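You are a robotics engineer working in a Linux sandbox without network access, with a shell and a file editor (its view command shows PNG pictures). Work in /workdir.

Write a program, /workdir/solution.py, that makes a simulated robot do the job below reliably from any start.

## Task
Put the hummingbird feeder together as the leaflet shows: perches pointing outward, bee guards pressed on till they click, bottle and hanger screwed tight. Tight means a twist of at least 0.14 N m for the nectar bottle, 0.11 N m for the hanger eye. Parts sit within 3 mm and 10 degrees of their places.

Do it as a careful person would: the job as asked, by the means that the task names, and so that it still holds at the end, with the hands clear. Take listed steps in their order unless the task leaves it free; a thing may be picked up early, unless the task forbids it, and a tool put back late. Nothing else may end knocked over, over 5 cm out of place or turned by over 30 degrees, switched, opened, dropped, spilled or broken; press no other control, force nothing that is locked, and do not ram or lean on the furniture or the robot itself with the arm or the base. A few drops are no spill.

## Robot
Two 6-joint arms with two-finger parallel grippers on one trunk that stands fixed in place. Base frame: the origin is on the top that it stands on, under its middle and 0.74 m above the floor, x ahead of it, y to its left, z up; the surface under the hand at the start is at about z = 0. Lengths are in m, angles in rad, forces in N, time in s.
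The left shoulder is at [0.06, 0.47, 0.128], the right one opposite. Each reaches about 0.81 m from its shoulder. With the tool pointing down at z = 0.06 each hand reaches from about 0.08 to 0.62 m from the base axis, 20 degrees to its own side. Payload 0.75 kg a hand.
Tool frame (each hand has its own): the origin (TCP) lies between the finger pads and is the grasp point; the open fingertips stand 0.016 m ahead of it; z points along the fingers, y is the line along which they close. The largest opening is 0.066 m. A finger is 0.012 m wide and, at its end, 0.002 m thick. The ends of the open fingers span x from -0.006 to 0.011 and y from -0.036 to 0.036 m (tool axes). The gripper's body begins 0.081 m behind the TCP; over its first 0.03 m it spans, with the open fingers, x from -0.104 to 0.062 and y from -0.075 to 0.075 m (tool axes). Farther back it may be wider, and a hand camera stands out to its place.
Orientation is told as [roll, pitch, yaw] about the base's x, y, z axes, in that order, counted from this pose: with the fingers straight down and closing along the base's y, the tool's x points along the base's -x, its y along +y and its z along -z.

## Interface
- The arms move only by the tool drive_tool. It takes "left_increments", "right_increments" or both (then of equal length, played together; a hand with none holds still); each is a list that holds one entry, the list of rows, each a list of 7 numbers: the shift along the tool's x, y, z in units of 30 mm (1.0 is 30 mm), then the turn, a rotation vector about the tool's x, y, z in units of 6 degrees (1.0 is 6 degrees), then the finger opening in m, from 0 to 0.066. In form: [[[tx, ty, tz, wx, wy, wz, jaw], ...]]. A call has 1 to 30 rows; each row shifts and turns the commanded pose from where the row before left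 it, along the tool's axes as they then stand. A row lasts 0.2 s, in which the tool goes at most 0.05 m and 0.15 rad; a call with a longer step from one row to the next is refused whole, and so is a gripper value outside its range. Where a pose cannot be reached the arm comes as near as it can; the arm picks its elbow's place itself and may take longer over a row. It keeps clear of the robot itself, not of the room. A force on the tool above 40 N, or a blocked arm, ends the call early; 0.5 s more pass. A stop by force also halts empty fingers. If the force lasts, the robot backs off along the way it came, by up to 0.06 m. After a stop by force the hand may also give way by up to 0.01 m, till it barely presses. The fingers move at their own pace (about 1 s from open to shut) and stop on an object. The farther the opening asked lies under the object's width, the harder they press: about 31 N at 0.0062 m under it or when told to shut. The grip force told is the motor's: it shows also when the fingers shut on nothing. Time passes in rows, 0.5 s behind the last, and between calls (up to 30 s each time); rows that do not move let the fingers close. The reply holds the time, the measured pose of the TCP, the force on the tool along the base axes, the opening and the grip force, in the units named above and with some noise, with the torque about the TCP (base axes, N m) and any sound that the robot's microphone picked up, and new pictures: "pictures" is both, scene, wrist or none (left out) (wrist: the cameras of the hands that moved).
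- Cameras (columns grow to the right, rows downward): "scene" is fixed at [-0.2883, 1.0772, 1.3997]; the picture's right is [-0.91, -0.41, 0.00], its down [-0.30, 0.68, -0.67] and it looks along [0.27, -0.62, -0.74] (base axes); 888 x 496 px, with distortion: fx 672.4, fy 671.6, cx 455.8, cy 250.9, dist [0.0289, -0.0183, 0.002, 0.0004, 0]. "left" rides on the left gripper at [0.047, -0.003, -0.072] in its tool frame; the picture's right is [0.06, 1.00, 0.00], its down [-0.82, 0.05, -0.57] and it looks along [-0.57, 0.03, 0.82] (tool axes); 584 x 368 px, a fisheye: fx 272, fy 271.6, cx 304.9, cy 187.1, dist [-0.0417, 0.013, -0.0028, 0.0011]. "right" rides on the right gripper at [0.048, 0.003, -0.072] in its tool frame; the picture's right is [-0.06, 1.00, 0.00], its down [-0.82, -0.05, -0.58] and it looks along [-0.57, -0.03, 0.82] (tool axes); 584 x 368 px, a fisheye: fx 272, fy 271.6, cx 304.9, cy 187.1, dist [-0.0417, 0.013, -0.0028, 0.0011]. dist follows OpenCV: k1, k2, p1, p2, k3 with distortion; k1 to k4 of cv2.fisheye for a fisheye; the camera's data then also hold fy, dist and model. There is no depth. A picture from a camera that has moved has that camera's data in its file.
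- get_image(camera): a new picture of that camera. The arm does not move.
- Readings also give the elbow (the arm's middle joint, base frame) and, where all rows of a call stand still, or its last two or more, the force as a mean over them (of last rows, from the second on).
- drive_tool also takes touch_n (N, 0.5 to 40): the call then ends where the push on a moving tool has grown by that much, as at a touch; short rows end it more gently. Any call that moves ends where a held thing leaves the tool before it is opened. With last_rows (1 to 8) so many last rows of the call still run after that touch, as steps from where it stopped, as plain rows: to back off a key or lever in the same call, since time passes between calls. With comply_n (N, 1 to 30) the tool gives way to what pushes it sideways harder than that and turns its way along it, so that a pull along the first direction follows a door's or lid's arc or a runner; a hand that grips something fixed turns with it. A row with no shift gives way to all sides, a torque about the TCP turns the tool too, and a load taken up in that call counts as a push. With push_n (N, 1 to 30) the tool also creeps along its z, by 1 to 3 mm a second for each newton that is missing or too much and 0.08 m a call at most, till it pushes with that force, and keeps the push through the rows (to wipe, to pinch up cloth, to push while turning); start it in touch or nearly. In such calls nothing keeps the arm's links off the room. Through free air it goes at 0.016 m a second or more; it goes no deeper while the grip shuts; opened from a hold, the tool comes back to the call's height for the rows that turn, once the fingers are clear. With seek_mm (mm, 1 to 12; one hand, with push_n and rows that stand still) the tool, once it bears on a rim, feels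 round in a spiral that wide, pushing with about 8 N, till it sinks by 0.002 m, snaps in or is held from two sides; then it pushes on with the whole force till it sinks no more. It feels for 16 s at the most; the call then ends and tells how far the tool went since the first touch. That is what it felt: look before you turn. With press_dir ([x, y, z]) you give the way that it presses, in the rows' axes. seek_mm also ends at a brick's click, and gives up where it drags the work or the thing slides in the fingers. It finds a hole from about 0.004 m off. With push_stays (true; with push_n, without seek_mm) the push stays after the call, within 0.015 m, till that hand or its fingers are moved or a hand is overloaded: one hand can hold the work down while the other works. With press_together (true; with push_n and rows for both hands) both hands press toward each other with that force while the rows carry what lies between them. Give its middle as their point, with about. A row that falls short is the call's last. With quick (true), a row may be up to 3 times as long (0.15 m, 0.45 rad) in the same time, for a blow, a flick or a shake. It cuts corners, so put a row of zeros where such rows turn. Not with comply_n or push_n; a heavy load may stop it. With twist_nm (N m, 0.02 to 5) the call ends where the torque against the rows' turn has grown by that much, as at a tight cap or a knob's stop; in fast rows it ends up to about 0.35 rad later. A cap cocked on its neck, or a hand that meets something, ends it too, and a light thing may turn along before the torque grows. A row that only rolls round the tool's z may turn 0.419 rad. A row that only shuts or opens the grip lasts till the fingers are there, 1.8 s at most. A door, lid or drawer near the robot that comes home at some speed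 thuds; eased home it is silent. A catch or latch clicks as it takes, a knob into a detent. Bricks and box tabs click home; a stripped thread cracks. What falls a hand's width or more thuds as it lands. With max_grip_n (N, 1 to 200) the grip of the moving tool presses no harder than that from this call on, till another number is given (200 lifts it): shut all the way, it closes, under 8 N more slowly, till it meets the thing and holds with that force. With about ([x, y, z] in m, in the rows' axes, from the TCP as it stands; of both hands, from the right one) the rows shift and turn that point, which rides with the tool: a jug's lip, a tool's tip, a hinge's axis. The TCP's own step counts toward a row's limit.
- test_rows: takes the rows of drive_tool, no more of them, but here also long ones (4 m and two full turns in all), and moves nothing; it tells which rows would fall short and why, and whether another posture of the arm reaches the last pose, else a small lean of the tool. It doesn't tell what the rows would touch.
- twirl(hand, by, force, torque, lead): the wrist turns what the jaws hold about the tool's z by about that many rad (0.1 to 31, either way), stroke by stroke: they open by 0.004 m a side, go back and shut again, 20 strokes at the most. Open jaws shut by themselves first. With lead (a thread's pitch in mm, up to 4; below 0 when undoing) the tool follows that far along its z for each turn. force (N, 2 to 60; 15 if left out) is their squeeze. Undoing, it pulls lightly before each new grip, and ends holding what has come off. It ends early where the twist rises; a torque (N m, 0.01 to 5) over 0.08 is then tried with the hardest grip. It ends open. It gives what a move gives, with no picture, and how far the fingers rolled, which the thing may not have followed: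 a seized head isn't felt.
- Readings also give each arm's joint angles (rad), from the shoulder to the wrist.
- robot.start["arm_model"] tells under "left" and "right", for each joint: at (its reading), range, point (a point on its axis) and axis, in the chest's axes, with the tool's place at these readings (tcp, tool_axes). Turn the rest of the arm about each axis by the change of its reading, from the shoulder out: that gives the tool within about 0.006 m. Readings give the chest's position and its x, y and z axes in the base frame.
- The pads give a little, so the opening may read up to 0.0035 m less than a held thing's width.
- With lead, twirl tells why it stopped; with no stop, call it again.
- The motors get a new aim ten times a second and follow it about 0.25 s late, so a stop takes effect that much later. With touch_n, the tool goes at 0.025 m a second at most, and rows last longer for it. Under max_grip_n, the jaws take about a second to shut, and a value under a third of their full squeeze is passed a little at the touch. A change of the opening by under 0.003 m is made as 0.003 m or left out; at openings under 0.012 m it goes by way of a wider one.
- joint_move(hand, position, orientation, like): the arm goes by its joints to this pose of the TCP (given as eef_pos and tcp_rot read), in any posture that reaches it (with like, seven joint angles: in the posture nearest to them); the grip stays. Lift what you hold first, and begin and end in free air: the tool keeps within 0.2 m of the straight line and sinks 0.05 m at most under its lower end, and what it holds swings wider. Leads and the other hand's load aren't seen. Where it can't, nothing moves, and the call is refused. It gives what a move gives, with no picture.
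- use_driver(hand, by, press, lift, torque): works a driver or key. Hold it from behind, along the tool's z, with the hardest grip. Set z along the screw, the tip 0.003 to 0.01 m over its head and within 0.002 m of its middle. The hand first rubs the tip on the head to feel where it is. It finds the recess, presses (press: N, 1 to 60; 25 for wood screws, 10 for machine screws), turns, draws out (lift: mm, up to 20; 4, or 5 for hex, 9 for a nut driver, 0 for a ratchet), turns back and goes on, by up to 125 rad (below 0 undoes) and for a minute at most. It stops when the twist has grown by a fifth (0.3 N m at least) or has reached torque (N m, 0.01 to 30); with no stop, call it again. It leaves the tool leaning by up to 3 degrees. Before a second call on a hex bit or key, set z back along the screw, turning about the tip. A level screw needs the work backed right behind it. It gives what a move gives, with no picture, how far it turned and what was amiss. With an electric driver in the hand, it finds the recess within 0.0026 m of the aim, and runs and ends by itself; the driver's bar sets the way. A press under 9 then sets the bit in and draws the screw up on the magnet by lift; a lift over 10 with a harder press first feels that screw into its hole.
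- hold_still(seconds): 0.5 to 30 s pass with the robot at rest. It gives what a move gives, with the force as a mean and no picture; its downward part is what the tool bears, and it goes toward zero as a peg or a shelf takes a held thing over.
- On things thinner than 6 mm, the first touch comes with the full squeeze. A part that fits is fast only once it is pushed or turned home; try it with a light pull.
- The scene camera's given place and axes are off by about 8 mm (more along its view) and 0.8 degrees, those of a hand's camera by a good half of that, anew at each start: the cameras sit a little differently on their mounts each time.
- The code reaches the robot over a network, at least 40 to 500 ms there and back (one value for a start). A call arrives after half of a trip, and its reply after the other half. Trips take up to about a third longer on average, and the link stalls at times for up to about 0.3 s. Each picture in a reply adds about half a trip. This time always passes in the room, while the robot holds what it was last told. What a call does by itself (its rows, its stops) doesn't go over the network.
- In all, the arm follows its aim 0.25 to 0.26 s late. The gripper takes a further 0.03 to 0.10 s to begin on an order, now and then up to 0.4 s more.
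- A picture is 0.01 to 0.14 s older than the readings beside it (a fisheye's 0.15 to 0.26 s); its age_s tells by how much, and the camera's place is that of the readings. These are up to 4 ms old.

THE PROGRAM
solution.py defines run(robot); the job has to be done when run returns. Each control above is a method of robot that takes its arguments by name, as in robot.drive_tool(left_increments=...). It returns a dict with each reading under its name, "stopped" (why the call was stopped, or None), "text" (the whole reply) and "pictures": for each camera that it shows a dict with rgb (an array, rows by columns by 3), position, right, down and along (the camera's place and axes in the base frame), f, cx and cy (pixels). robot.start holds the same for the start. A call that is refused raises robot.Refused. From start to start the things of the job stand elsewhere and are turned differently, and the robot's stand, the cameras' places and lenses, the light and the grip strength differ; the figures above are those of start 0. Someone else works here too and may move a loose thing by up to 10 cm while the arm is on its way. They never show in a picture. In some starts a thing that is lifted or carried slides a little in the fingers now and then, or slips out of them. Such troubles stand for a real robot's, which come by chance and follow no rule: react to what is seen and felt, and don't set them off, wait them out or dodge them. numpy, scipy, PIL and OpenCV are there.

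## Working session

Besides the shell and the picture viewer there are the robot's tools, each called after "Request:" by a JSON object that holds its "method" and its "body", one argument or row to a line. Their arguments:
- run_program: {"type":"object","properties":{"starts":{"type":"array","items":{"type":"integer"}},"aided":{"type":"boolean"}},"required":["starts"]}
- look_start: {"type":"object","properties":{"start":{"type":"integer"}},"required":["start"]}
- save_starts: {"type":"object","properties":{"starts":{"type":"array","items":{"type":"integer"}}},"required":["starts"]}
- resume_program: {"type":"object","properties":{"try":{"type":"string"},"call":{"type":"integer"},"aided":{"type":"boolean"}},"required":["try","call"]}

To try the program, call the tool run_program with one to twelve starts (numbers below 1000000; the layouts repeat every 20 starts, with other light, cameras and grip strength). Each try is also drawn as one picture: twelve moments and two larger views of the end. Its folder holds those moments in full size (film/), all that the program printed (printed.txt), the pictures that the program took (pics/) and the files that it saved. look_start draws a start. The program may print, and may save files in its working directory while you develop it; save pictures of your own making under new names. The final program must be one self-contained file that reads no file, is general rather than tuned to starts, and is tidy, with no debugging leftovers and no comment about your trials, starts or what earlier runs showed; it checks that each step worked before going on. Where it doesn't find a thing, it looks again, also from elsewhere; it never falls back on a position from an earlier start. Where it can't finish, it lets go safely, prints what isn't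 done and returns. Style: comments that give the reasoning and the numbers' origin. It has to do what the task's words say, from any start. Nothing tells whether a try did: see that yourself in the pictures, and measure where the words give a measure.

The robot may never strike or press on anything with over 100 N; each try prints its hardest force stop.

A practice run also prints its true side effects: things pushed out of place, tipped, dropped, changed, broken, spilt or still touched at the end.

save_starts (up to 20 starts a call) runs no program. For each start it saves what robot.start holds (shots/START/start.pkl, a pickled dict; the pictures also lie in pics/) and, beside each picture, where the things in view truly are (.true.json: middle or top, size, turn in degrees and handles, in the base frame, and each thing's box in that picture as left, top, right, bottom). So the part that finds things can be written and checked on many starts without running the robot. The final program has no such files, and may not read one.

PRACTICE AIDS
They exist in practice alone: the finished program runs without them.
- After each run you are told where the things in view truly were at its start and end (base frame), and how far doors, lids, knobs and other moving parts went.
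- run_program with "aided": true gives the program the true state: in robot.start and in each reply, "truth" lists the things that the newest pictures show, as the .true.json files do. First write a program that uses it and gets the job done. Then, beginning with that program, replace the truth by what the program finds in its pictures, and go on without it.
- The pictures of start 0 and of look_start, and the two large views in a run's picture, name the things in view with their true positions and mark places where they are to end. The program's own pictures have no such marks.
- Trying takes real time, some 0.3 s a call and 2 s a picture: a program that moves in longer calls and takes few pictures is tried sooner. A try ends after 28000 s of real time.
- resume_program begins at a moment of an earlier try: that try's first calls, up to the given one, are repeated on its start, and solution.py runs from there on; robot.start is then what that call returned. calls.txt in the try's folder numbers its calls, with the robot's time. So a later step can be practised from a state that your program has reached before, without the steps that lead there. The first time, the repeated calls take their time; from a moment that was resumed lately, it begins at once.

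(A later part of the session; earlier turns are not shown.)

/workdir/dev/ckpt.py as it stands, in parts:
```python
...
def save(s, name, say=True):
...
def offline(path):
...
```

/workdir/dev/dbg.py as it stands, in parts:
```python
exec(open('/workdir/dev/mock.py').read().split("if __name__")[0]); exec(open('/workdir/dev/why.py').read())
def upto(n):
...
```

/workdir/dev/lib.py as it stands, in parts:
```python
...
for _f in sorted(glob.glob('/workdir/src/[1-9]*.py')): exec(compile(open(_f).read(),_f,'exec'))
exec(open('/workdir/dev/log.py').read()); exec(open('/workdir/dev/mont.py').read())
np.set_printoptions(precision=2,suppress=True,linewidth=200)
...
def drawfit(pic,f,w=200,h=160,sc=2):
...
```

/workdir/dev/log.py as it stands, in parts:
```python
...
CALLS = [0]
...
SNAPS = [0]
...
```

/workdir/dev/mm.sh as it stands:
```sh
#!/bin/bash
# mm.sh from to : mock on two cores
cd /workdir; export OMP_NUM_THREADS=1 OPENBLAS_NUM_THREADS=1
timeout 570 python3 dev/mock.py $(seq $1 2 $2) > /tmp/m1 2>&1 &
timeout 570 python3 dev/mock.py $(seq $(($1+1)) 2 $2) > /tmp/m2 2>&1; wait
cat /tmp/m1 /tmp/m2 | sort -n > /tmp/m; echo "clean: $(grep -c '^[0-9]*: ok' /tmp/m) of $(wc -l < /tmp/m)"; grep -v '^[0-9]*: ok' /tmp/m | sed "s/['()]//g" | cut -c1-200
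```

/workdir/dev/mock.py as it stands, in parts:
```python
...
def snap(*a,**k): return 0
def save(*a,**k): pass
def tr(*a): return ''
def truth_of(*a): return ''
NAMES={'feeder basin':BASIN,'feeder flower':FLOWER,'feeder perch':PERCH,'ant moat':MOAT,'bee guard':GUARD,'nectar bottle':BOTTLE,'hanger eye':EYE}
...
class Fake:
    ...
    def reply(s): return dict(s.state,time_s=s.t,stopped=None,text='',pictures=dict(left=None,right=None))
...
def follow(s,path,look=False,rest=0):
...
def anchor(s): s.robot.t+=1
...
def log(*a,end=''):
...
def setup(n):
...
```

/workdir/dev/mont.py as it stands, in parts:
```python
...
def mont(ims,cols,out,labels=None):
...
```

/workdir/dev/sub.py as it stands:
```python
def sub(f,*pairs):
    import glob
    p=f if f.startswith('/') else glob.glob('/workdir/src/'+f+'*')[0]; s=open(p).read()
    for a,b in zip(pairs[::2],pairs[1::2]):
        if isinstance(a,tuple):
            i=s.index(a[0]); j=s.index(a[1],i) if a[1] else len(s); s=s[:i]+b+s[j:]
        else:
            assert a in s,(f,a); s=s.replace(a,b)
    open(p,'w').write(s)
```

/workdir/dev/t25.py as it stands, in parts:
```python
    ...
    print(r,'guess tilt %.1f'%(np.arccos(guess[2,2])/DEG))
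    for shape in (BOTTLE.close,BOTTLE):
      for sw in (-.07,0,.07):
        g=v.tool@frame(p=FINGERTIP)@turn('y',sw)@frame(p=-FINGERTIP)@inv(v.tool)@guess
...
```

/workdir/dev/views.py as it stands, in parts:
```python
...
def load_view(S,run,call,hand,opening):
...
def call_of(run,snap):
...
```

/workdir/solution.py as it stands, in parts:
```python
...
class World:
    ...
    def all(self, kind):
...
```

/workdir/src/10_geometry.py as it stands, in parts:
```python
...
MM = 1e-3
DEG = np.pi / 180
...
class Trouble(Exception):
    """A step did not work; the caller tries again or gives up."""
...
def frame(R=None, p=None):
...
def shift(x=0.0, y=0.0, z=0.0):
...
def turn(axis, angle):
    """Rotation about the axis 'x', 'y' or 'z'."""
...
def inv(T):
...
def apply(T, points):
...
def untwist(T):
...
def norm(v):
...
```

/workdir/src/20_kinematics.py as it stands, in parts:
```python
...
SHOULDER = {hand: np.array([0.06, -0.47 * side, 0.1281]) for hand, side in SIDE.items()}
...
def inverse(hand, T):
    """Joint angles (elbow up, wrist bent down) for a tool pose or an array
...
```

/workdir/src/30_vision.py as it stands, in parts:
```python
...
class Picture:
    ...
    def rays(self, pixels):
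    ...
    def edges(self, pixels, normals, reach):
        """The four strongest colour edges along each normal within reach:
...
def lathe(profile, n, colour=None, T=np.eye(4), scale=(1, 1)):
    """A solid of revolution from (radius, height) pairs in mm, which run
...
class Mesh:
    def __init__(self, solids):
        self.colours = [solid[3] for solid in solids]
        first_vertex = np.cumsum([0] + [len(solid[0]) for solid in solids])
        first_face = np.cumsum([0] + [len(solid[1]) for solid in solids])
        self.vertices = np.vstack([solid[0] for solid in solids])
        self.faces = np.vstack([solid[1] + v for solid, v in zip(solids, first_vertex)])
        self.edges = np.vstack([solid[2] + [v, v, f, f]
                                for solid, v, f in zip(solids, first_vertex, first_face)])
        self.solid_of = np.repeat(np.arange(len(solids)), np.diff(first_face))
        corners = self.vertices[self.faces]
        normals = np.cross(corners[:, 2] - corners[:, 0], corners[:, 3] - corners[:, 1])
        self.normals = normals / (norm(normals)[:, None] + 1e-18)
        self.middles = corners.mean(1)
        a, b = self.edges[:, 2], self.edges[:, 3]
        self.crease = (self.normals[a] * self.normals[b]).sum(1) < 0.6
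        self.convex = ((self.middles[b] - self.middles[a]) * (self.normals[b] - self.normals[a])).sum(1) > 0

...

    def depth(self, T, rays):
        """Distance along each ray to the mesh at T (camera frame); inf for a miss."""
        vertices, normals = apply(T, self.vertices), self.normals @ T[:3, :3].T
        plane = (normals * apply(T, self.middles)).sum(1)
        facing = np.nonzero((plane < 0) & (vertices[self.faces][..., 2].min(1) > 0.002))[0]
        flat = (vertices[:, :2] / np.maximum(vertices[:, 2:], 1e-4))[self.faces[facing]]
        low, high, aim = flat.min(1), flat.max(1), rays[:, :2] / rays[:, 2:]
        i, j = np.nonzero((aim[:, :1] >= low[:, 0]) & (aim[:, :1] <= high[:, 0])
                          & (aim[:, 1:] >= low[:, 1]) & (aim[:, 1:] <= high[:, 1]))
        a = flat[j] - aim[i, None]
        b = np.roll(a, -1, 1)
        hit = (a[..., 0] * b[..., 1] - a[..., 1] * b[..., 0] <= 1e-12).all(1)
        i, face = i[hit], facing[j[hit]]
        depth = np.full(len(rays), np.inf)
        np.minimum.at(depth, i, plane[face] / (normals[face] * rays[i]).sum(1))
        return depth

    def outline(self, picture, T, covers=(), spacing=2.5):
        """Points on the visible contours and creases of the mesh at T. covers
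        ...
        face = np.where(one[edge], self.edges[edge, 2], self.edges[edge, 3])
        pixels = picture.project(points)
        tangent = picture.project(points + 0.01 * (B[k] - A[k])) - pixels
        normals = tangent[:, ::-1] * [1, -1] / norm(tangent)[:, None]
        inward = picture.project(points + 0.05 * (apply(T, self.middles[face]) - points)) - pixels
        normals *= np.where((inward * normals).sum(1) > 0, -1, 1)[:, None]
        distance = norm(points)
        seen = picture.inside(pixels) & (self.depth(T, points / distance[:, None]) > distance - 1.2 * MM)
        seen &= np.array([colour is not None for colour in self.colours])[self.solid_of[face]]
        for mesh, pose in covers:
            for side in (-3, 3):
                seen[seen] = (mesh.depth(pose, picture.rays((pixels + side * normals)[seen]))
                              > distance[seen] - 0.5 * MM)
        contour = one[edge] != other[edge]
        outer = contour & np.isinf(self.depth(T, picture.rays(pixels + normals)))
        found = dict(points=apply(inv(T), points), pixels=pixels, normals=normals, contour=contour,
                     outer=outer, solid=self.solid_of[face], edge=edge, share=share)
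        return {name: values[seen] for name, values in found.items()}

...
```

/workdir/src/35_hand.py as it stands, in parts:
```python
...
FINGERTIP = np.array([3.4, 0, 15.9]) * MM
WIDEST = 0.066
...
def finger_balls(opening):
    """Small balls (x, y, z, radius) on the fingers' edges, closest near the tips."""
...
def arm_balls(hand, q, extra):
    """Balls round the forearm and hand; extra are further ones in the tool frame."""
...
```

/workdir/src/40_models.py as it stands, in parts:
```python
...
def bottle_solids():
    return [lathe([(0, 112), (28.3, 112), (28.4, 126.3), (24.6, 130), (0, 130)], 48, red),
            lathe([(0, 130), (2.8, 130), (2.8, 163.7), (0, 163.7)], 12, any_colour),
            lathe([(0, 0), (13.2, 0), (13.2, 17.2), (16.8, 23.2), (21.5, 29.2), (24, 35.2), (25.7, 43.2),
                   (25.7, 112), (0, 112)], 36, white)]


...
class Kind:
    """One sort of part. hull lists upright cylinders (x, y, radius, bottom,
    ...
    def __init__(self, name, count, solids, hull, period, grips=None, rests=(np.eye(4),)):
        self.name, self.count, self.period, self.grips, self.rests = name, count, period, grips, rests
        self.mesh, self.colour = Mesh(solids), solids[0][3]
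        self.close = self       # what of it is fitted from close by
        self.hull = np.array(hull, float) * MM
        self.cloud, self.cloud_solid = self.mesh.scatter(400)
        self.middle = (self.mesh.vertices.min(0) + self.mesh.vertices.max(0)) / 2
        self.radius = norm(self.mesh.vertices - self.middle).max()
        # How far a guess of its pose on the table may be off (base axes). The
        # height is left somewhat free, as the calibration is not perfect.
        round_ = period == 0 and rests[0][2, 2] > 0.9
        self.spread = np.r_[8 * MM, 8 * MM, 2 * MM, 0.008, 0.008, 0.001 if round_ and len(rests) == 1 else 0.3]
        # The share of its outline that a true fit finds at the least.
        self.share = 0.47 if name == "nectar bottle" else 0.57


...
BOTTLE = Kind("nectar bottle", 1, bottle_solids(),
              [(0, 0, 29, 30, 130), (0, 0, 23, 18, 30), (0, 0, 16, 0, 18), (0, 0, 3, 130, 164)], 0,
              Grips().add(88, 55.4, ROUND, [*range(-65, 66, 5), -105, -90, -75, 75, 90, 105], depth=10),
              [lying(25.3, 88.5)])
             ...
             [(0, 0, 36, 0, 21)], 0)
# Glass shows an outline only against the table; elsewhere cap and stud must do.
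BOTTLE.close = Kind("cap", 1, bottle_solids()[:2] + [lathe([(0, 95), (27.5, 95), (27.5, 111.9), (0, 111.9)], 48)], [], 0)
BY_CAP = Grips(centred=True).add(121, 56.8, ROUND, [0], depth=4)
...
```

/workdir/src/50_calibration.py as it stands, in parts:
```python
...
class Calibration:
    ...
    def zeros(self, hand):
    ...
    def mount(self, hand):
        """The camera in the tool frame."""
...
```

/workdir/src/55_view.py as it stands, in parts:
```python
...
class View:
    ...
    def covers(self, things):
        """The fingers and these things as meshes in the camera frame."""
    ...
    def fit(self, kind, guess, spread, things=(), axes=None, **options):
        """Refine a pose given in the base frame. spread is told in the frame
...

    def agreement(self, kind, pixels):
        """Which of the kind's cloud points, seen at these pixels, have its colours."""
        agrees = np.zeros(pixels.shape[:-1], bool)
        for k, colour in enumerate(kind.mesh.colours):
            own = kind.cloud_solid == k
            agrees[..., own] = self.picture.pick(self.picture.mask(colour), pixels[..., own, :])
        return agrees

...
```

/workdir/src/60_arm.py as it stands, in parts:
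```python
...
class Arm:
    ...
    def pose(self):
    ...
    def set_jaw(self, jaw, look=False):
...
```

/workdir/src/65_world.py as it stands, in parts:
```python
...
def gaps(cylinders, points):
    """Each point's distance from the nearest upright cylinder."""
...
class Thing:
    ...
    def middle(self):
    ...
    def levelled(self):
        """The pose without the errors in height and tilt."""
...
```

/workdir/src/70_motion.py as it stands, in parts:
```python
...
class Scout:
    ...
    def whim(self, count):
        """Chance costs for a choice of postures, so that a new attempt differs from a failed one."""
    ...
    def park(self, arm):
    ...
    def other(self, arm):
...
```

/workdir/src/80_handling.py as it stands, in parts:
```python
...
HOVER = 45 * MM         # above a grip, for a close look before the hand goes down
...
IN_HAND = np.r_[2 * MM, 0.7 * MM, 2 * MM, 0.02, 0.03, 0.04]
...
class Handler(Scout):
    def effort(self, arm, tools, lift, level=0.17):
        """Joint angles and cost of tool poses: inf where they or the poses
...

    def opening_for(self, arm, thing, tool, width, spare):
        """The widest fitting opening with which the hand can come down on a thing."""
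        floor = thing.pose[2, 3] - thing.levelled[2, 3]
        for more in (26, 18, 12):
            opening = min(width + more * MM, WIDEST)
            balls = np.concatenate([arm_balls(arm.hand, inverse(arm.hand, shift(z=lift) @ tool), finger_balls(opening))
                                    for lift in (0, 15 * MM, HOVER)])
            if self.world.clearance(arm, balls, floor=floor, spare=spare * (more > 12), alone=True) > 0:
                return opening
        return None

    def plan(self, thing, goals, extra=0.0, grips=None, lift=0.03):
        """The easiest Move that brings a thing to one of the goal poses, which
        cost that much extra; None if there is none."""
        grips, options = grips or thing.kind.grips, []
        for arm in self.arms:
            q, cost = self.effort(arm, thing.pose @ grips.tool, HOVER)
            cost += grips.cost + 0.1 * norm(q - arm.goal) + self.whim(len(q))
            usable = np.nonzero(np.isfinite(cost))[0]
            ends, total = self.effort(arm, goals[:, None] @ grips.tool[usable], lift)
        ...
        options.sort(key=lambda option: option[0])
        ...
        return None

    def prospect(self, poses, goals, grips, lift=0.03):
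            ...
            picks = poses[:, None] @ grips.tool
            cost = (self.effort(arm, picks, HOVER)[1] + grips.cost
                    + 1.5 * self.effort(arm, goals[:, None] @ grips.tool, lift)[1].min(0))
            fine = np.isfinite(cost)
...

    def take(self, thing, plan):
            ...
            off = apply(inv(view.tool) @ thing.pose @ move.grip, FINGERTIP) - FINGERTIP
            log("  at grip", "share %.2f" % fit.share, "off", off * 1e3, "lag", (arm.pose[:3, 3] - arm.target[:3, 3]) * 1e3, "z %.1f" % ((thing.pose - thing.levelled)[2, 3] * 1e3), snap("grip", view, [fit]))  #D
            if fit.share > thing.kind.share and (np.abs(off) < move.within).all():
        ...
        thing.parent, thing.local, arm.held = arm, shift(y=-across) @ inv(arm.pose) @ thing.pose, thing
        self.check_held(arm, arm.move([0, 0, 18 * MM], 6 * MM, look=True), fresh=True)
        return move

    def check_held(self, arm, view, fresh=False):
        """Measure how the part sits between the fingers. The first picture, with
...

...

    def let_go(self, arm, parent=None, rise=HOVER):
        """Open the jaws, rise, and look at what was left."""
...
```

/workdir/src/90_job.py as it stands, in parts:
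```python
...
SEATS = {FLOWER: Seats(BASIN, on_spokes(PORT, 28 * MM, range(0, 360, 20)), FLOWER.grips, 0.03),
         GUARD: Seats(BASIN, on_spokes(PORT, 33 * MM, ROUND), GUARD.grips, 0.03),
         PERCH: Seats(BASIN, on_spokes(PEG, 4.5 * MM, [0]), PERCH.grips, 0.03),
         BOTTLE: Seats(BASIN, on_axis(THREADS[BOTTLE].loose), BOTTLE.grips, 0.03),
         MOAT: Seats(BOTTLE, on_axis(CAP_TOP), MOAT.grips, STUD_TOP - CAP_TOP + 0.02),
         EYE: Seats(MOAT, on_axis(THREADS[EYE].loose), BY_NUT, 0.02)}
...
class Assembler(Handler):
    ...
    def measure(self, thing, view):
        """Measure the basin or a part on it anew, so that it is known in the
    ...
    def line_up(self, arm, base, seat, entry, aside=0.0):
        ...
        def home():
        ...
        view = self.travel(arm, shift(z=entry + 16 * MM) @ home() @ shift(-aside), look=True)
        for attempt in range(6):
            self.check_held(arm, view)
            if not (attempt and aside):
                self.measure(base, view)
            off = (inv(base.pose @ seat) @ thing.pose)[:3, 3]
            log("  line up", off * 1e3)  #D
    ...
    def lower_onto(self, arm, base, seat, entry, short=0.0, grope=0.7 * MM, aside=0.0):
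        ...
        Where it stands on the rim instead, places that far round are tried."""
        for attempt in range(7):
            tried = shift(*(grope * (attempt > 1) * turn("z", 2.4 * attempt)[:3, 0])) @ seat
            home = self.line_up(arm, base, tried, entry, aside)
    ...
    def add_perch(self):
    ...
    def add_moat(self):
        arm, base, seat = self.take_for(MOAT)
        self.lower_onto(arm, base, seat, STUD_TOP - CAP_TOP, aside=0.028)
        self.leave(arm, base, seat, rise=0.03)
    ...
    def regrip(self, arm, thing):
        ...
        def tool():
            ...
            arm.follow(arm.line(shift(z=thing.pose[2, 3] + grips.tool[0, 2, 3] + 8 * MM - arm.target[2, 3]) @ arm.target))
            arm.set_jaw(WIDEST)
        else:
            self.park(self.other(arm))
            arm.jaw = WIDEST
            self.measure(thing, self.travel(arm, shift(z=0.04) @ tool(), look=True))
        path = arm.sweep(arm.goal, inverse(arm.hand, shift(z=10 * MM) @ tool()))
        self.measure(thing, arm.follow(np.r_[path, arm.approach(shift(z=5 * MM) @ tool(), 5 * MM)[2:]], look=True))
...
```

View /workdir/pics/a.png

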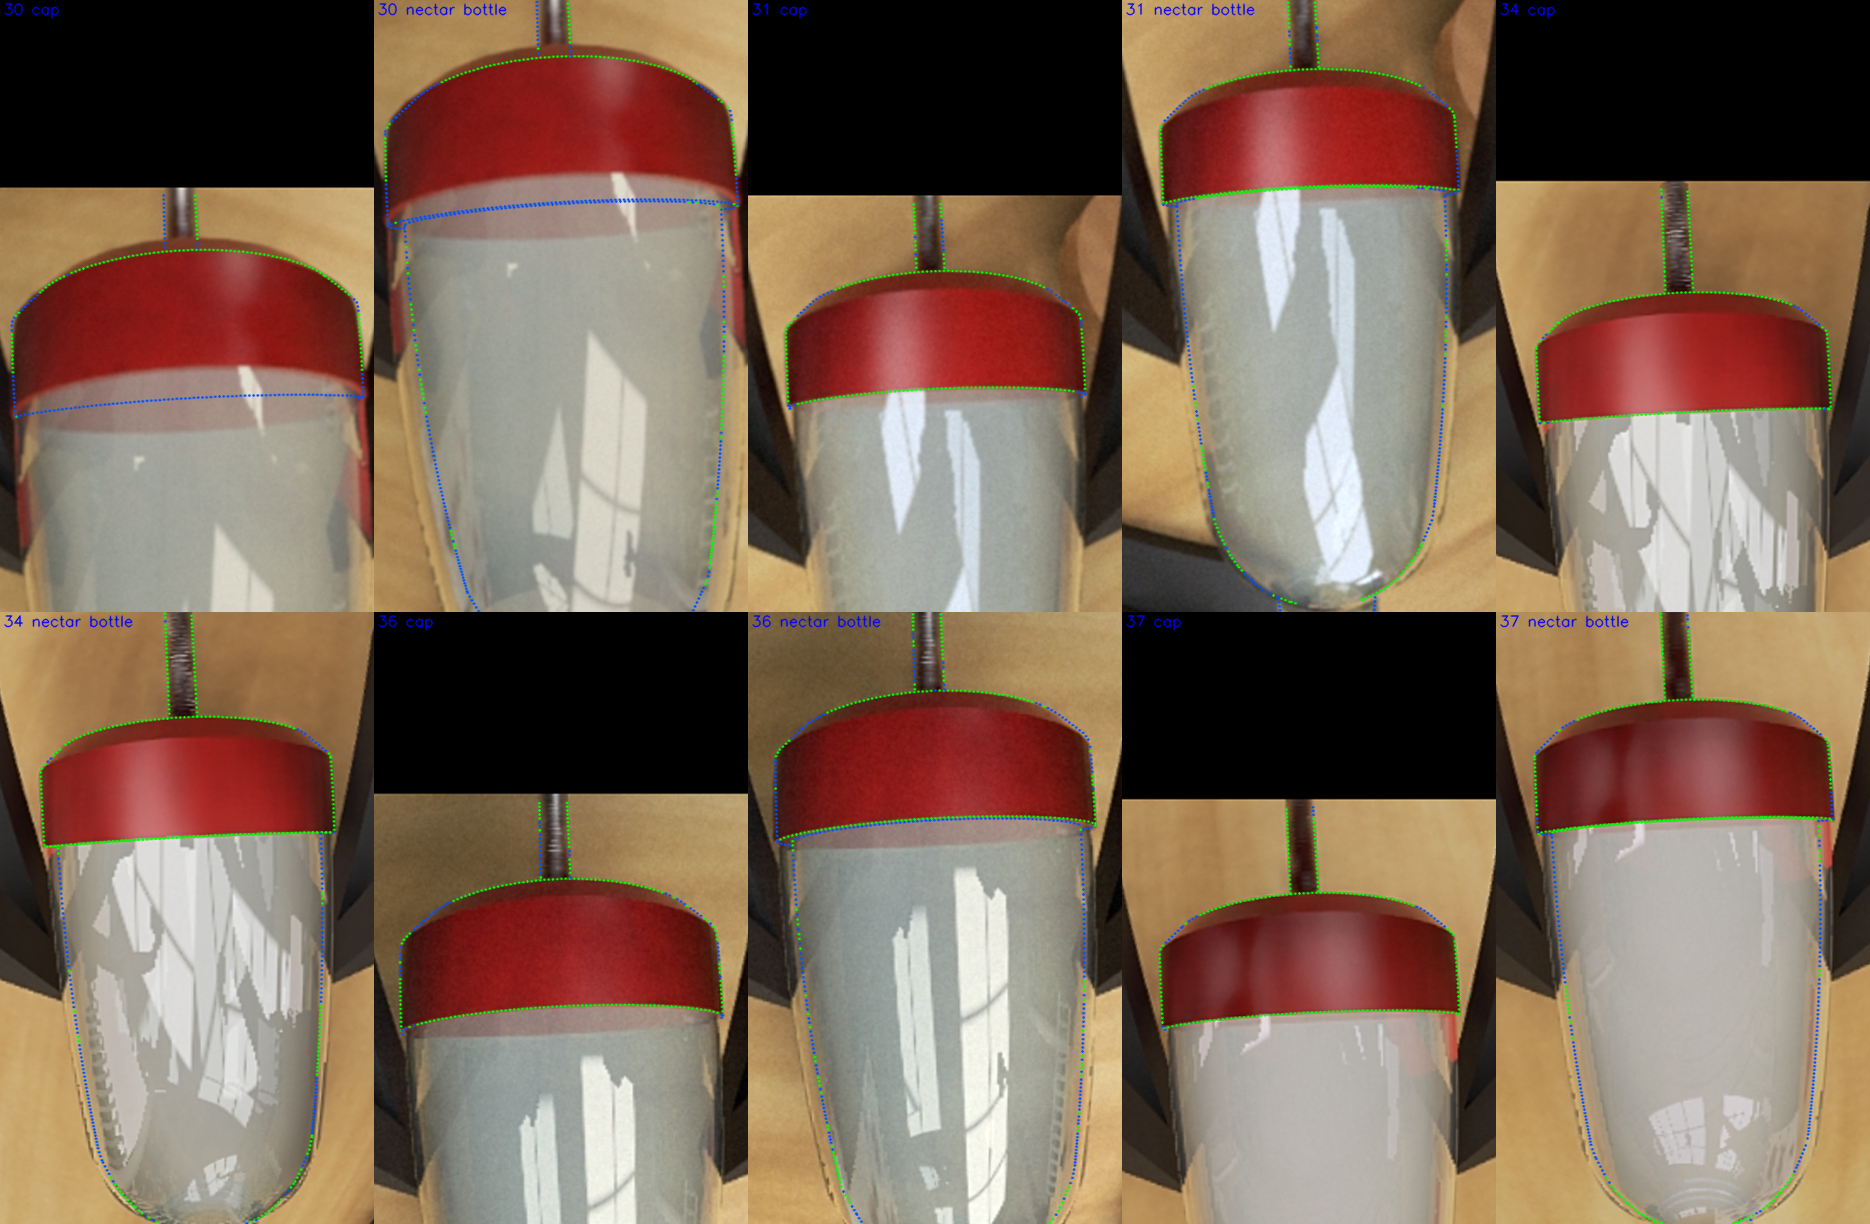

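```bash
cd /workdir && python3 - <<'E'
exec(open('/workdir/dev/sub.py').read())
sub('30','''        seen &= np.array([colour is not None for colour in self.colours])[self.solid_of[face]]
''','''        seen &= self.coloured[face]
''',
'''        corners = self.vertices[self.faces]
        normals''','''        # A solid without a colour hides what is behind it, but shows no edges.
        self.coloured = np.array([colour is not None for colour in self.colours])[self.solid_of]
        corners = self.vertices[self.faces]
        normals''',
'def depth(self, T, rays):','def depth(self, T, rays, among=True):',
'"""Distance along each ray to the mesh at T (camera frame); inf for a miss."""','"""Distance along each ray to the mesh at T (camera frame), or to some\n        of its faces; inf for a miss."""',
'np.nonzero((plane < 0) &','np.nonzero(among & (plane < 0) &',
'picture.rays(pixels + normals)))','picture.rays(pixels + normals), self.coloured))')
E
sed -i 's/for shape in (BOTTLE.close,BOTTLE):/for shape in (BOTTLE.close,):/; s/for sw in (-.07,0,.07)/for sw in (-.14,-.07,0,.07,.14)/' dev/t25.py; python3 dev/t25.py
```

```text
30 guess tilt 89.0
   cap -0.14 share 0.69 0.10 n 107 tilt 83.1 [66.7  -0.09 67.99]
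   cap -0.07 share 0.69 0.09 n 107 tilt 83.3 [67.05 -0.11 67.74]
   cap 0 share 0.69 0.10 n 107 tilt 83.8 [67.99 -0.27 67.09]
   cap 0.07 share 0.68 0.09 n 106 tilt 84.4 [69.17 -0.45 66.25]
   cap 0.14 share 0.64 0.09 n 99 tilt 86.2 [72.06 -0.29 64.02]
31 guess tilt 87.6
   cap -0.14 share 0.41 1.00 n 89 tilt 83.6 [60.95  0.25 74.73]
   cap -0.07 share 0.75 0.96 n 106 tilt 87.8 [66.15  0.29 68.06]
   cap 0 share 0.76 0.94 n 106 tilt 87.9 [66.42  0.27 67.88]
   cap 0.07 share 0.76 0.92 n 106 tilt 88.1 [66.69  0.27 67.7 ]
   cap 0.14 share 0.77 0.92 n 108 tilt 88.2 [66.99  0.28 67.5 ]
34 guess tilt 87.6
   cap -0.14 share 0.54 1.00 n 125 tilt 83.4 [61.27 -0.07 73.95]
   cap -0.07 share 0.54 1.00 n 126 tilt 83.7 [61.8  -0.03 73.62]
   cap 0 share 0.93 1.00 n 147 tilt 88.0 [66.86  0.34 66.65]
   cap 0.07 share 0.92 0.99 n 143 tilt 88.3 [67.45  0.32 66.24]
   cap 0.14 share 0.92 0.99 n 142 tilt 88.4 [67.69  0.34 66.07]
36 guess tilt 88.1
   cap -0.14 share 0.47 1.00 n 110 tilt 83.7 [66.4   0.94 69.2 ]
   cap -0.07 share 0.69 0.96 n 107 tilt 88.2 [71.78  0.88 61.84]
   cap 0 share 0.67 0.95 n 104 tilt 88.3 [71.98  0.87 61.68]
   cap 0.07 share 0.67 0.28 n 101 tilt 88.2 [68.54  1.15 63.49]
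   cap 0.14 share 0.59 0.23 n 91 tilt 93.3 [75.27  0.74 56.55]
37 guess tilt 88.4
   cap -0.14 share 0.32 1.00 n 73 tilt 84.4 [62.5   0.36 72.95]
   cap -0.07 share 0.53 1.00 n 118 tilt 85.3 [61.62 -0.33 73.32]
   cap 0 share 0.84 1.00 n 126 tilt 89.1 [66.08  0.02 66.9 ]
   cap 0.07 share 0.85 1.00 n 128 tilt 89.2 [66.37  0.03 66.7 ]
   cap 0.14 share 0.84 0.97 n 127 tilt 89.5 [66.9   0.06 66.33]
```

```bash
cd /workdir && python3 - <<'E'
exec(open('/workdir/dev/sub.py').read())
sub('30',('        outer = contour & np.isinf','        found = dict('),'''        beside = picture.rays(pixels + normals)
        outer = contour & (self.depth(T, beside, self.coloured) >= self.depth(T, beside, ~self.coloured))
''')
sub('40','[lathe([(0, 112), (28.3, 112), (28.4, 126.3)','[lathe([(0, 125), (27.9, 125), (28.3, 112), (28.4, 126.3)',
'(25.7, 112), (0, 112)]','(25.7, 124), (0, 124)]',
'(27.5, 111.9), (0, 111.9)','(27.5, 124), (0, 124)')
E
python3 dev/t25.py
```

```text
30 guess tilt 89.0
   cap -0.14 share 0.46 1.00 n 108 tilt 83.2 [66.75 -0.12 67.94]
   cap -0.07 share 0.45 1.00 n 107 tilt 83.4 [67.25 -0.12 67.6 ]
   cap 0 share 0.61 0.64 n 132 tilt 89.4 [69.49 -0.09 63.06]
   cap 0.07 share 0.60 0.44 n 131 tilt 89.6 [69.98 -0.06 62.68]
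   cap 0.14 share 0.28 0.73 n 64 tilt 89.2 [72.57 -0.28 61.91]
31 guess tilt 87.6
   cap -0.14 share 0.42 1.00 n 90 tilt 83.6 [60.91  0.25 74.75]
   cap -0.07 share 0.83 0.78 n 173 tilt 87.8 [66.22  0.26 68.01]
   cap 0 share 0.83 0.67 n 174 tilt 87.9 [66.44  0.27 67.86]
   cap 0.07 share 0.83 1.00 n 175 tilt 88.0 [66.52  0.26 67.81]
   cap 0.14 share 0.82 1.00 n 172 tilt 88.1 [66.86  0.27 67.58]
34 guess tilt 87.6
   cap -0.14 share 0.54 1.00 n 125 tilt 83.5 [61.3  -0.06 73.93]
   cap -0.07 share 0.53 1.00 n 123 tilt 83.8 [61.99  0.01 73.51]
   cap 0 share 0.96 1.00 n 213 tilt 88.2 [67.13  0.34 66.46]
   cap 0.07 share 0.94 1.00 n 212 tilt 88.3 [67.37  0.35 66.29]
   cap 0.14 share 0.94 1.00 n 211 tilt 88.5 [67.78  0.37 66.01]
36 guess tilt 88.1
   cap -0.14 share 0.45 1.00 n 107 tilt 83.7 [66.42  0.94 69.19]
   cap -0.07 share 0.76 0.90 n 175 tilt 88.2 [71.65  0.88 61.93]
   cap 0 share 0.78 0.90 n 180 tilt 88.3 [71.97  0.88 61.68]
   cap 0.07 share 0.78 0.78 n 180 tilt 88.4 [72.12  0.85 61.56]
   cap 0.14 share 0.38 0.60 n 88 tilt 95.2 [77.72  0.58 53.74]
37 guess tilt 88.4
   cap -0.14 share 0.30 1.00 n 69 tilt 84.4 [62.51  0.37 72.94]
   cap -0.07 share 0.52 0.88 n 117 tilt 85.3 [61.52 -0.32 73.39]
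   cap 0 share 0.87 1.00 n 192 tilt 89.2 [66.35  0.03 66.71]
   cap 0.07 share 0.89 0.88 n 195 tilt 89.4 [66.69  0.06 66.48]
   cap 0.14 share 0.86 1.00 n 191 tilt 89.5 [66.89  0.09 66.34]
```

```bash
cd /workdir && grep -n "coloured" src/30_vision.py && cat > dev/t26.py <<'E'
exec(open('/workdir/dev/lib.py').read()); exec(open('/workdir/dev/views.py').read())
run='021_start30'; S=offline(sorted(glob.glob(f'runs/{run}/s*add_perch.pkl'))[-1])
v=load_view(S,run,*call_of(run,153),.054)
guess=min([v.tool@inv(g) for g in BOTTLE.grips.tool[:33]],key=lambda P:abs(P[2,2]-np.cos(88.5*DEG)))
R=[]
for sw in (-.15,0,.15):
  for x,z in ((0,0),(-3,0),(3,0),(0,3),(0,-3),(0,6),(0,-6),(-4,-4)):
    g=v.tool@frame(p=FINGERTIP+np.array([x,0,z])*MM)@turn('y',sw)@frame(p=-FINGERTIP)@inv(v.tool)@guess
    f=v.fit(BOTTLE.close,g,IN_HAND,axes=v.tool@frame(p=FINGERTIP),reaches=(5,3,2,2)); R.append((f.count,sw,x,z,f))
R.sort(key=lambda r:-r[0])
for n,sw,x,z,f in R[:6]: print(n,sw,x,z,'share %.2f tilt %.1f'%(f.share,np.arccos(f.place[2,2])/DEG),(inv(v.tool)@f.place)[:3,3]*1e3)
# the hover picture: whole bottle with a freer tilt
h=load_view(S,run,*call_of(run,149),.066); b=S.world.all(BOTTLE)[0]
ims=[drawfit(v.picture,R[0][-1],260,260,2)]
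for tilt in (.008,.05):
    f=h.fit(BOTTLE,b.levelled,np.r_[8*MM,8*MM,3*MM,tilt,tilt,.3],reaches=(8,6,4,3,2,2)); print('hover',tilt,f.share,f.inner,np.arccos(f.place[2,2])/DEG,apply(f.place,BOTTLE.middle)*1e3); ims.append(drawfit(h.picture,f,260,330,2))
mont(ims,3,'/workdir/pics/a.png',['held','tight','free'])
E
python3 dev/t26.py
```

```text
153:        self.coloured = np.array([colour is not None for colour in self.colours])[self.solid_of]
210:        seen &= self.coloured[face]
217:        outer = contour & (self.depth(T, beside, self.coloured) >= self.depth(T, beside, ~self.coloured))
146 0 0 -3 share 0.63 tilt 90.8 [76.92  0.02 57.19]
133 0 0 0 share 0.61 tilt 89.3 [69.28 -0.07 63.22]
124 0.15 3 0 share 0.54 tilt 93.4 [78.21 -0.24 56.06]
121 0.15 0 3 share 0.55 tilt 91.7 [74.15 -0.29 59.4 ]
102 -0.15 0 0 share 0.43 tilt 82.5 [65.82  1.16 68.69]
100 -0.15 -3 0 share 0.43 tilt 81.8 [64.    1.03 69.76]
hover 0.008 0.4423676012461059 0.7627118644067796 88.96483119902335 [ 404.96 -375.77   27.46]
hover 0.05 0.6099071207430341 0.8360655737704918 91.5919643394681 [ 404.95 -374.34   30.21]
```

View /workdir/pics/a.png

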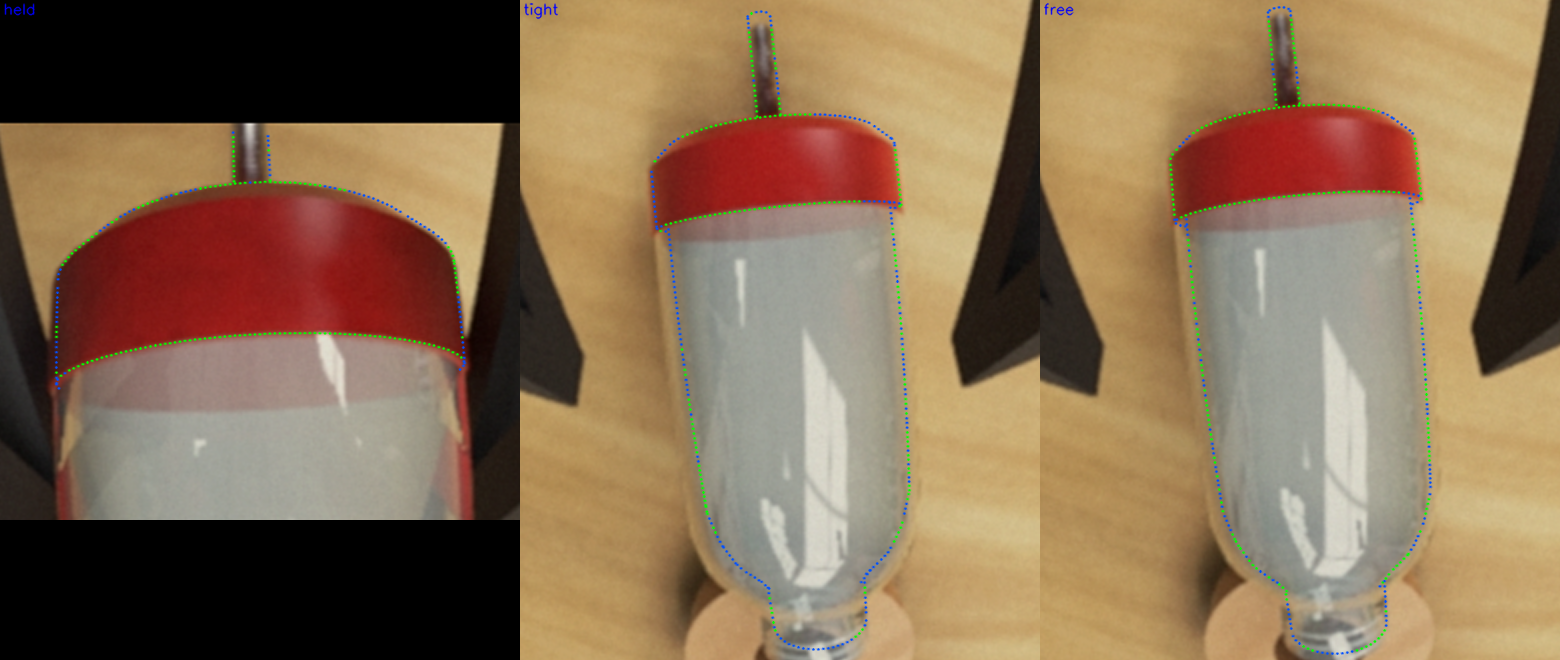

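```bash
cd /workdir && python3 - <<'E'
exec(open('/workdir/dev/sub.py').read())
sub('40','''        # The share of its outline that a true fit finds at the least.
        self.share = 0.47 if name == "nectar bottle" else 0.57
''','''        self.share = 0.57       # of its outline that a true fit finds at the least
''',
'# Glass shows an outline only against the table; elsewhere cap and stud must do.\n',
'''# The bottle may lie with its neck on the block, 5 degrees out of level. Its
# glass shows a faint outline, and only against the table; from close by, cap
# and stud must do.
BOTTLE.spread[2:5], BOTTLE.share = (3 * MM, 0.05, 0.05), 0.47
''',
'''BOTTLE.close = Kind("cap", 1, bottle_solids()[:2] + [lathe([(0, 95), (27.5, 95), (27.5, 124), (0, 124)], 48)], [], 0)''',
'''BOTTLE.close = Kind("cap", 1, bottle_solids()[:2] + [lathe([(0, 95), (27.5, 95), (27.5, 124), (0, 124)], 48)], [], 0)''')
sub('55','''    def agreement(self, kind, pixels):''','''    def traced(self, kind, pose):
        """The share of a kind's contour at that pose that lies on edges of
        any colour: glare can take the colour away, but not the edge."""
        line = kind.mesh.outline(self.picture, inv(self.camera) @ pose, self.covers([]))
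        if line["outer"].sum() < 8:
            return 0.0
        offset, strength, _, _ = self.picture.edges(line["pixels"][line["outer"]], line["normals"][line["outer"]], 2.5)
        return ((np.abs(offset) < 0.9) & (strength > np.maximum(5, 0.3 * strength[:, :1]))).any(1).mean()

    def agreement(self, kind, pixels):''')
sub('80',
'''    def opening_for(self, arm, thing, tool, width, spare):
        """The widest fitting opening with which the hand can come down on a thing."""
        floor = thing.pose[2, 3] - thing.levelled[2, 3]
''','''    def effort_to_take(self, arm, poses, grips):
        tools = poses @ grips.tool
        q, cost = self.effort(arm, tools, HOVER)
        # A camera that looks out nearly level sees too little of what lies there.
        gaze = tools[..., 2, :3] @ self.calibration.mount(arm.hand)[:3, 2]
        return q, cost + grips.cost + 35 * np.maximum(gaze + 0.5, 0)

    def opening_for(self, arm, thing, tool, width, spare):
        """The widest fitting opening with which the hand can come down on a thing."""
        floor = thing.middle[2] - apply(thing.levelled, thing.kind.middle)[2]
''',
'''            q, cost = self.effort(arm, thing.pose @ grips.tool, HOVER)
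            cost += grips.cost + 0.1 * norm(q - arm.goal) + self.whim(len(q))''',
'''            q, cost = self.effort_to_take(arm, thing.pose, grips)
            cost += 0.1 * norm(q - arm.goal) + self.whim(len(q))''',
'''            cost = (self.effort(arm, picks, HOVER)[1] + grips.cost
''','''            cost = (self.effort_to_take(arm, poses[:, None], grips)[1]
''',
'look=True), fresh=True)','look=True), bare=True)',
('    def check_held(','    def let_go('),'''    def check_held(self, arm, view, bare=False):
        """Measure how the part sits between the fingers. With the bare table
        behind it, a picture tells that well; elsewhere it counts only where it
        shows plainly that the part has slid."""
        thing, shape = arm.held, arm.held.kind.close
        if not arm.gripping:
            raise Trouble(f"the {thing.kind.name} has slipped out of the fingers")

        def fit_from(x=0, z=0, swing=0):
            guess = frame(p=FINGERTIP + (x * MM, 0, z * MM)) @ turn("y", swing) @ frame(p=-FINGERTIP) @ thing.local
            return view.fit(shape, view.tool @ guess, IN_HAND, axes=view.tool @ frame(p=FINGERTIP), reaches=(5, 3, 2, 2))

        stays = view.traced(shape, view.tool @ thing.local)
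        dump("held", view, kind=thing.kind.name, local=thing.local, bare=bare, truth=arm.reply.get("truth"))  #D
        if stays > 0.75 and not bare:
            log("  held stays %.2f" % stays, truth_of(arm, thing, thing.pose))  #D
            return
        fit = fit_from()
        first = fit  #D
        if fit.share < 0.8:
            slid = max((fit_from(x, z, swing) for swing in ((0, -0.1, 0.1, -0.25, 0.25) if bare else (0,))
                        for x, z in ((0, 0), (-3, 0), (3, 0), (0, 3), (0, -3), (0, 6))), key=lambda f: f.count)
            if slid.count > 1.15 * fit.count + 5:
                fit = slid
        taken = fit.share > 0.5 and (bare or view.traced(shape, fit.place) > stays + 0.25)
        change = untwist(inv(view.tool) @ fit.place @ inv(thing.local)) if fit.count else np.zeros(6)  #D
        log("  held", "bare" if bare else "", "stays %.2f -> %.2f share %.2f %.2f n %d" % (stays, view.traced(shape, fit.place), fit.share, fit.inner, fit.count), "" if fit is first else "from %.2f %d" % (first.share, first.count), "SLID" * (taken and not bare), "d", ((apply(inv(view.tool) @ fit.place, shape.middle) - apply(thing.local, shape.middle)) * 1e3).round(1), np.degrees(change[3:]).round(1), truth_of(arm, thing, fit.place), snap("held", view, [fit]))  #D
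        if taken:
            thing.local = inv(view.tool) @ fit.place

''',
'''        self.check_held(arm, view)
        tool = goal''','''        self.check_held(arm, view, bare=True)
        tool = goal''',
'(thing.pose - thing.levelled)[2, 3] * 1e3), snap("grip"','(thing.middle[2] - apply(thing.levelled, thing.kind.middle)[2]) * 1e3), snap("grip"')
sub('90','''        for attempt in range(7):
            tried =''','''        for attempt in range(5):
            tried =''',
'''        for attempt in range(6):
            self.check_held(arm, view)
            if not (attempt and aside):
                self.measure(base, view)
''','''        while aside and not self.measure(base, view):
            if norm((arm.target - home())[:2, 3]) > 0.07:
                raise Trouble(f"the {base.kind.name} is not to be seen")
            view = arm.follow(arm.line(arm.target @ shift(-0.012)), look=True)
        for attempt in range(6):
            self.check_held(arm, view)
            if not aside:
                self.measure(base, view)
''',
'aside=0.028','aside=0.034',
'''            arm.set_jaw(WIDEST)
        else:
            self.park(self.other(arm))
            arm.jaw = WIDEST
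            self.measure''','''            arm.set_jaw(WIDEST)
            arm.anchor()
        else:
            self.park(self.other(arm))
            arm.jaw = WIDEST
            self.measure''')
open('/workdir/dev/log.py','a').write('''
def dump(tag, view, **more):
    with open("dumps.pkl", "ab") as f:
        pickle.dump(dict(tag=tag, call=CALLS[0], snap=SNAPS[0], hand=view.hand, read=view.read, opening=view.opening, errors=dict(view.calibration.errors), seat=view.calibration.seat, **more), f)
''')
sub('/workdir/dev/mock.py',"def save(*a,**k): pass","def save(*a,**k): pass\ndef dump(*a,**k): pass\nView.traced=lambda *a:1.")
E
dev/build.sh dev/log.py dev/ckpt.py && python3 dev/check.py | head; dev/mm.sh 0 19
```

```text
2297 solution.py
unused local side joint_axes
unused local points __init__
unused local ring flower_solids
unused local to_camera covers
unused local labels blobs
unused local reach locate
unused local way before
unused local eye owner
unused local ray owner
unused local spot calibrate
clean: 16 of 20
0: T689: the bee guard cannot be got at; T694: the bee guard cannot be got at; T697: the bee guard cannot be got at; T701: the bee guard cannot be got at; T704: the bee guard cannot be got at; T708: t
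7: T885: the perch cannot be got at; T889: the perch cannot be got at; T893: the perch cannot be got at; T896: the perch cannot be got at; T900: the perch cannot be got at; T904: the perch cannot be g
13: T906: the perch cannot be got at; T910: the perch cannot be got at; T913: the perch cannot be got at; T917: the perch cannot be got at; T921: the perch cannot be got at; T925: the perch cannot be 
18: T819: the perch cannot be got at; T823: the perch cannot be got at; T826: the perch cannot be got at; T830: the perch cannot be got at; T833: the perch cannot be got at; T837: the perch cannot be 
```

```bash
cd /workdir && cat > dev/t27.py <<'E'
exec(open('/workdir/dev/dbg.py').read())
for n in range(20):
    S=setup(n)
    for t in TRUE:
        for arm in S.arms:
            d=norm(t.middle[:2]-SHOULDER[arm.hand][:2])
            if d<.2 and t.kind in SEATS:
                picks=t.pose@t.kind.grips.tool; q,c=S.effort_to_take(arm,t.pose,t.kind.grips); R=[]
                for k in np.nonzero(np.isfinite(c))[0]:
                    B=np.concatenate([arm_balls(arm.hand,inverse(arm.hand,shift(z=l)@picks[k]),finger_balls(t.kind.grips.width[k]+.012))[:-7] for l in (0,.015,.045)])
                    C=np.array([(.0706,SHOULDER[arm.hand][1],.0897,-1,.0534)])
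                    R.append((round(((gaps(C,B[:,:3])-B[:,3]).min()-.024)*1e3),round(c[k],1),round(np.degrees(np.arccos(-picks[k][2,2])))))
                o=S.other(arm); c2=S.effort_to_take(o,t.pose,t.kind.grips)[1].min()
                print(n,t.kind.name,t.middle[:2],'d %.3f'%d,len(R),sorted(R)[::-1][:4],'other',c2)
E
python3 dev/t27.py
```

```text
0 bee guard [ 0.12 -0.28] d 0.198 384 [(75, np.float64(2.5), 50), (75, np.float64(2.0), 50), (75, np.float64(1.8), 40), (74, np.float64(1.3), 40)] other 5.539150273708437
0 hanger eye [ 0.12 -0.33] d 0.148 22 [(7, np.float64(17.3), 50), (7, np.float64(14.0), 45), (7, np.float64(3.0), 60), (7, np.float64(2.6), 55)] other inf
1 perch [0.22 0.42] d 0.169 27 [(40, np.float64(16.9), 50), (40, np.float64(2.1), 50), (39, np.float64(18.9), 50), (39, np.float64(4.1), 50)] other inf
2 flower [0.11 0.32] d 0.155 64 [(28, np.float64(2.3), 50), (28, np.float64(2.0), 50), (28, np.float64(1.7), 40), (28, np.float64(1.6), 20)] other inf
3 flower [0.16 0.35] d 0.160 60 [(33, np.float64(2.3), 50), (33, np.float64(2.0), 50), (32, np.float64(1.7), 40), (32, np.float64(1.5), 20)] other inf
6 flower [0.21 0.43] d 0.160 83 [(21, np.float64(2.4), 50), (21, np.float64(2.1), 50), (21, np.float64(1.8), 40), (21, np.float64(1.6), 20)] other inf
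6 bee guard [ 0.21 -0.38] d 0.173 324 [(44, np.float64(2.5), 50), (43, np.float64(2.0), 50), (43, np.float64(1.8), 40), (43, np.float64(1.4), 30)] other inf
7 perch [0.19 0.44] d 0.133 16 [(-15, np.float64(4.5), 50), (-16, np.float64(13.2), 40), (-16, np.float64(4.2), 40), (-16, np.float64(2.5), 50)] other inf
8 flower [0.22 0.41] d 0.168 82 [(35, np.float64(2.3), 50), (35, np.float64(2.0), 50), (34, np.float64(1.7), 40), (34, np.float64(1.4), 40)] other inf
9 perch [0.08 0.3 ] d 0.168 28 [(44, np.float64(4.0), 50), (43, np.float64(3.4), 40), (43, np.float64(3.0), 30), (43, np.float64(3.0), 20)] other inf
10 perch [0.25 0.44] d 0.193 34 [(51, np.float64(4.0), 50), (51, np.float64(3.3), 40), (51, np.float64(2.9), 30), (50, np.float64(6.2), 30)] other inf
10 perch [0.06 0.29] d 0.184 24 [(47, np.float64(2.0), 50), (47, np.float64(1.4), 40), (47, np.float64(1.1), 30), (45, np.float64(4.3), 30)] other inf
11 nectar bottle [ 0.23 -0.36] d 0.200 18 [(62, np.float64(0.6), 24), (61, np.float64(6.1), 33), (61, np.float64(3.0), 29), (61, np.float64(1.2), 38)] other inf
12 perch [0.21 0.46] d 0.151 26 [(21, np.float64(4.1), 50), (20, np.float64(3.5), 40), (20, np.float64(3.3), 20), (20, np.float64(3.2), 30)] other inf
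12 flower [0.19 0.35] d 0.178 86 [(42, np.float64(2.3), 50), (42, np.float64(2.0), 50), (42, np.float64(1.6), 40), (42, np.float64(1.3), 40)] other inf
13 perch [0.21 0.44] d 0.151 18 [(8, np.float64(4.1), 50), (7, np.float64(3.6), 40), (7, np.float64(3.5), 30), (6, np.float64(6.8), 30)] other inf
13 flower [0.09 0.3 ] d 0.174 83 [(47, np.float64(2.3), 50), (47, np.float64(2.0), 50), (47, np.float64(1.6), 40), (47, np.float64(1.3), 40)] other inf
15 bee guard [ 0.23 -0.5 ] d 0.176 332 [(46, np.float64(2.5), 50), (46, np.float64(2.0), 50), (46, np.float64(1.8), 40), (46, np.float64(1.4), 30)] other inf
16 flower [0.12 0.32] d 0.164 84 [(37, np.float64(2.3), 50), (37, np.float64(2.0), 50), (36, np.float64(1.7), 40), (36, np.float64(1.5), 20)] other inf
16 bee guard [ 0.15 -0.35] d 0.155 294 [(27, np.float64(2.5), 50), (27, np.float64(2.5), 50), (27, np.float64(2.1), 50), (27, np.float64(2.0), 50)] other inf
16 hanger eye [ 0.14 -0.29] d 0.197 30 [(57, np.float64(20.5), 55), (57, np.float64(17.0), 50), (57, np.float64(13.5), 45), (57, np.float64(2.9), 60)] other inf
17 ant moat [ 0.16 -0.34] d 0.161 154 [(36, np.float64(2.0), 50), (36, np.float64(1.4), 40), (36, np.float64(1.1), 30), (36, np.float64(1.1), 20)] other inf
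17 bee guard [ 0.24 -0.38] d 0.199 384 [(70, np.float64(2.5), 50), (69, np.float64(2.0), 50), (69, np.float64(1.8), 40), (69, np.float64(1.3), 40)] other inf
18 perch [0.19 0.43] d 0.134 14 [(-12, np.float64(2.3), 50), (-12, np.float64(1.9), 40), (-13, np.float64(2.2), 20), (-13, np.float64(1.9), 30)] other inf
```

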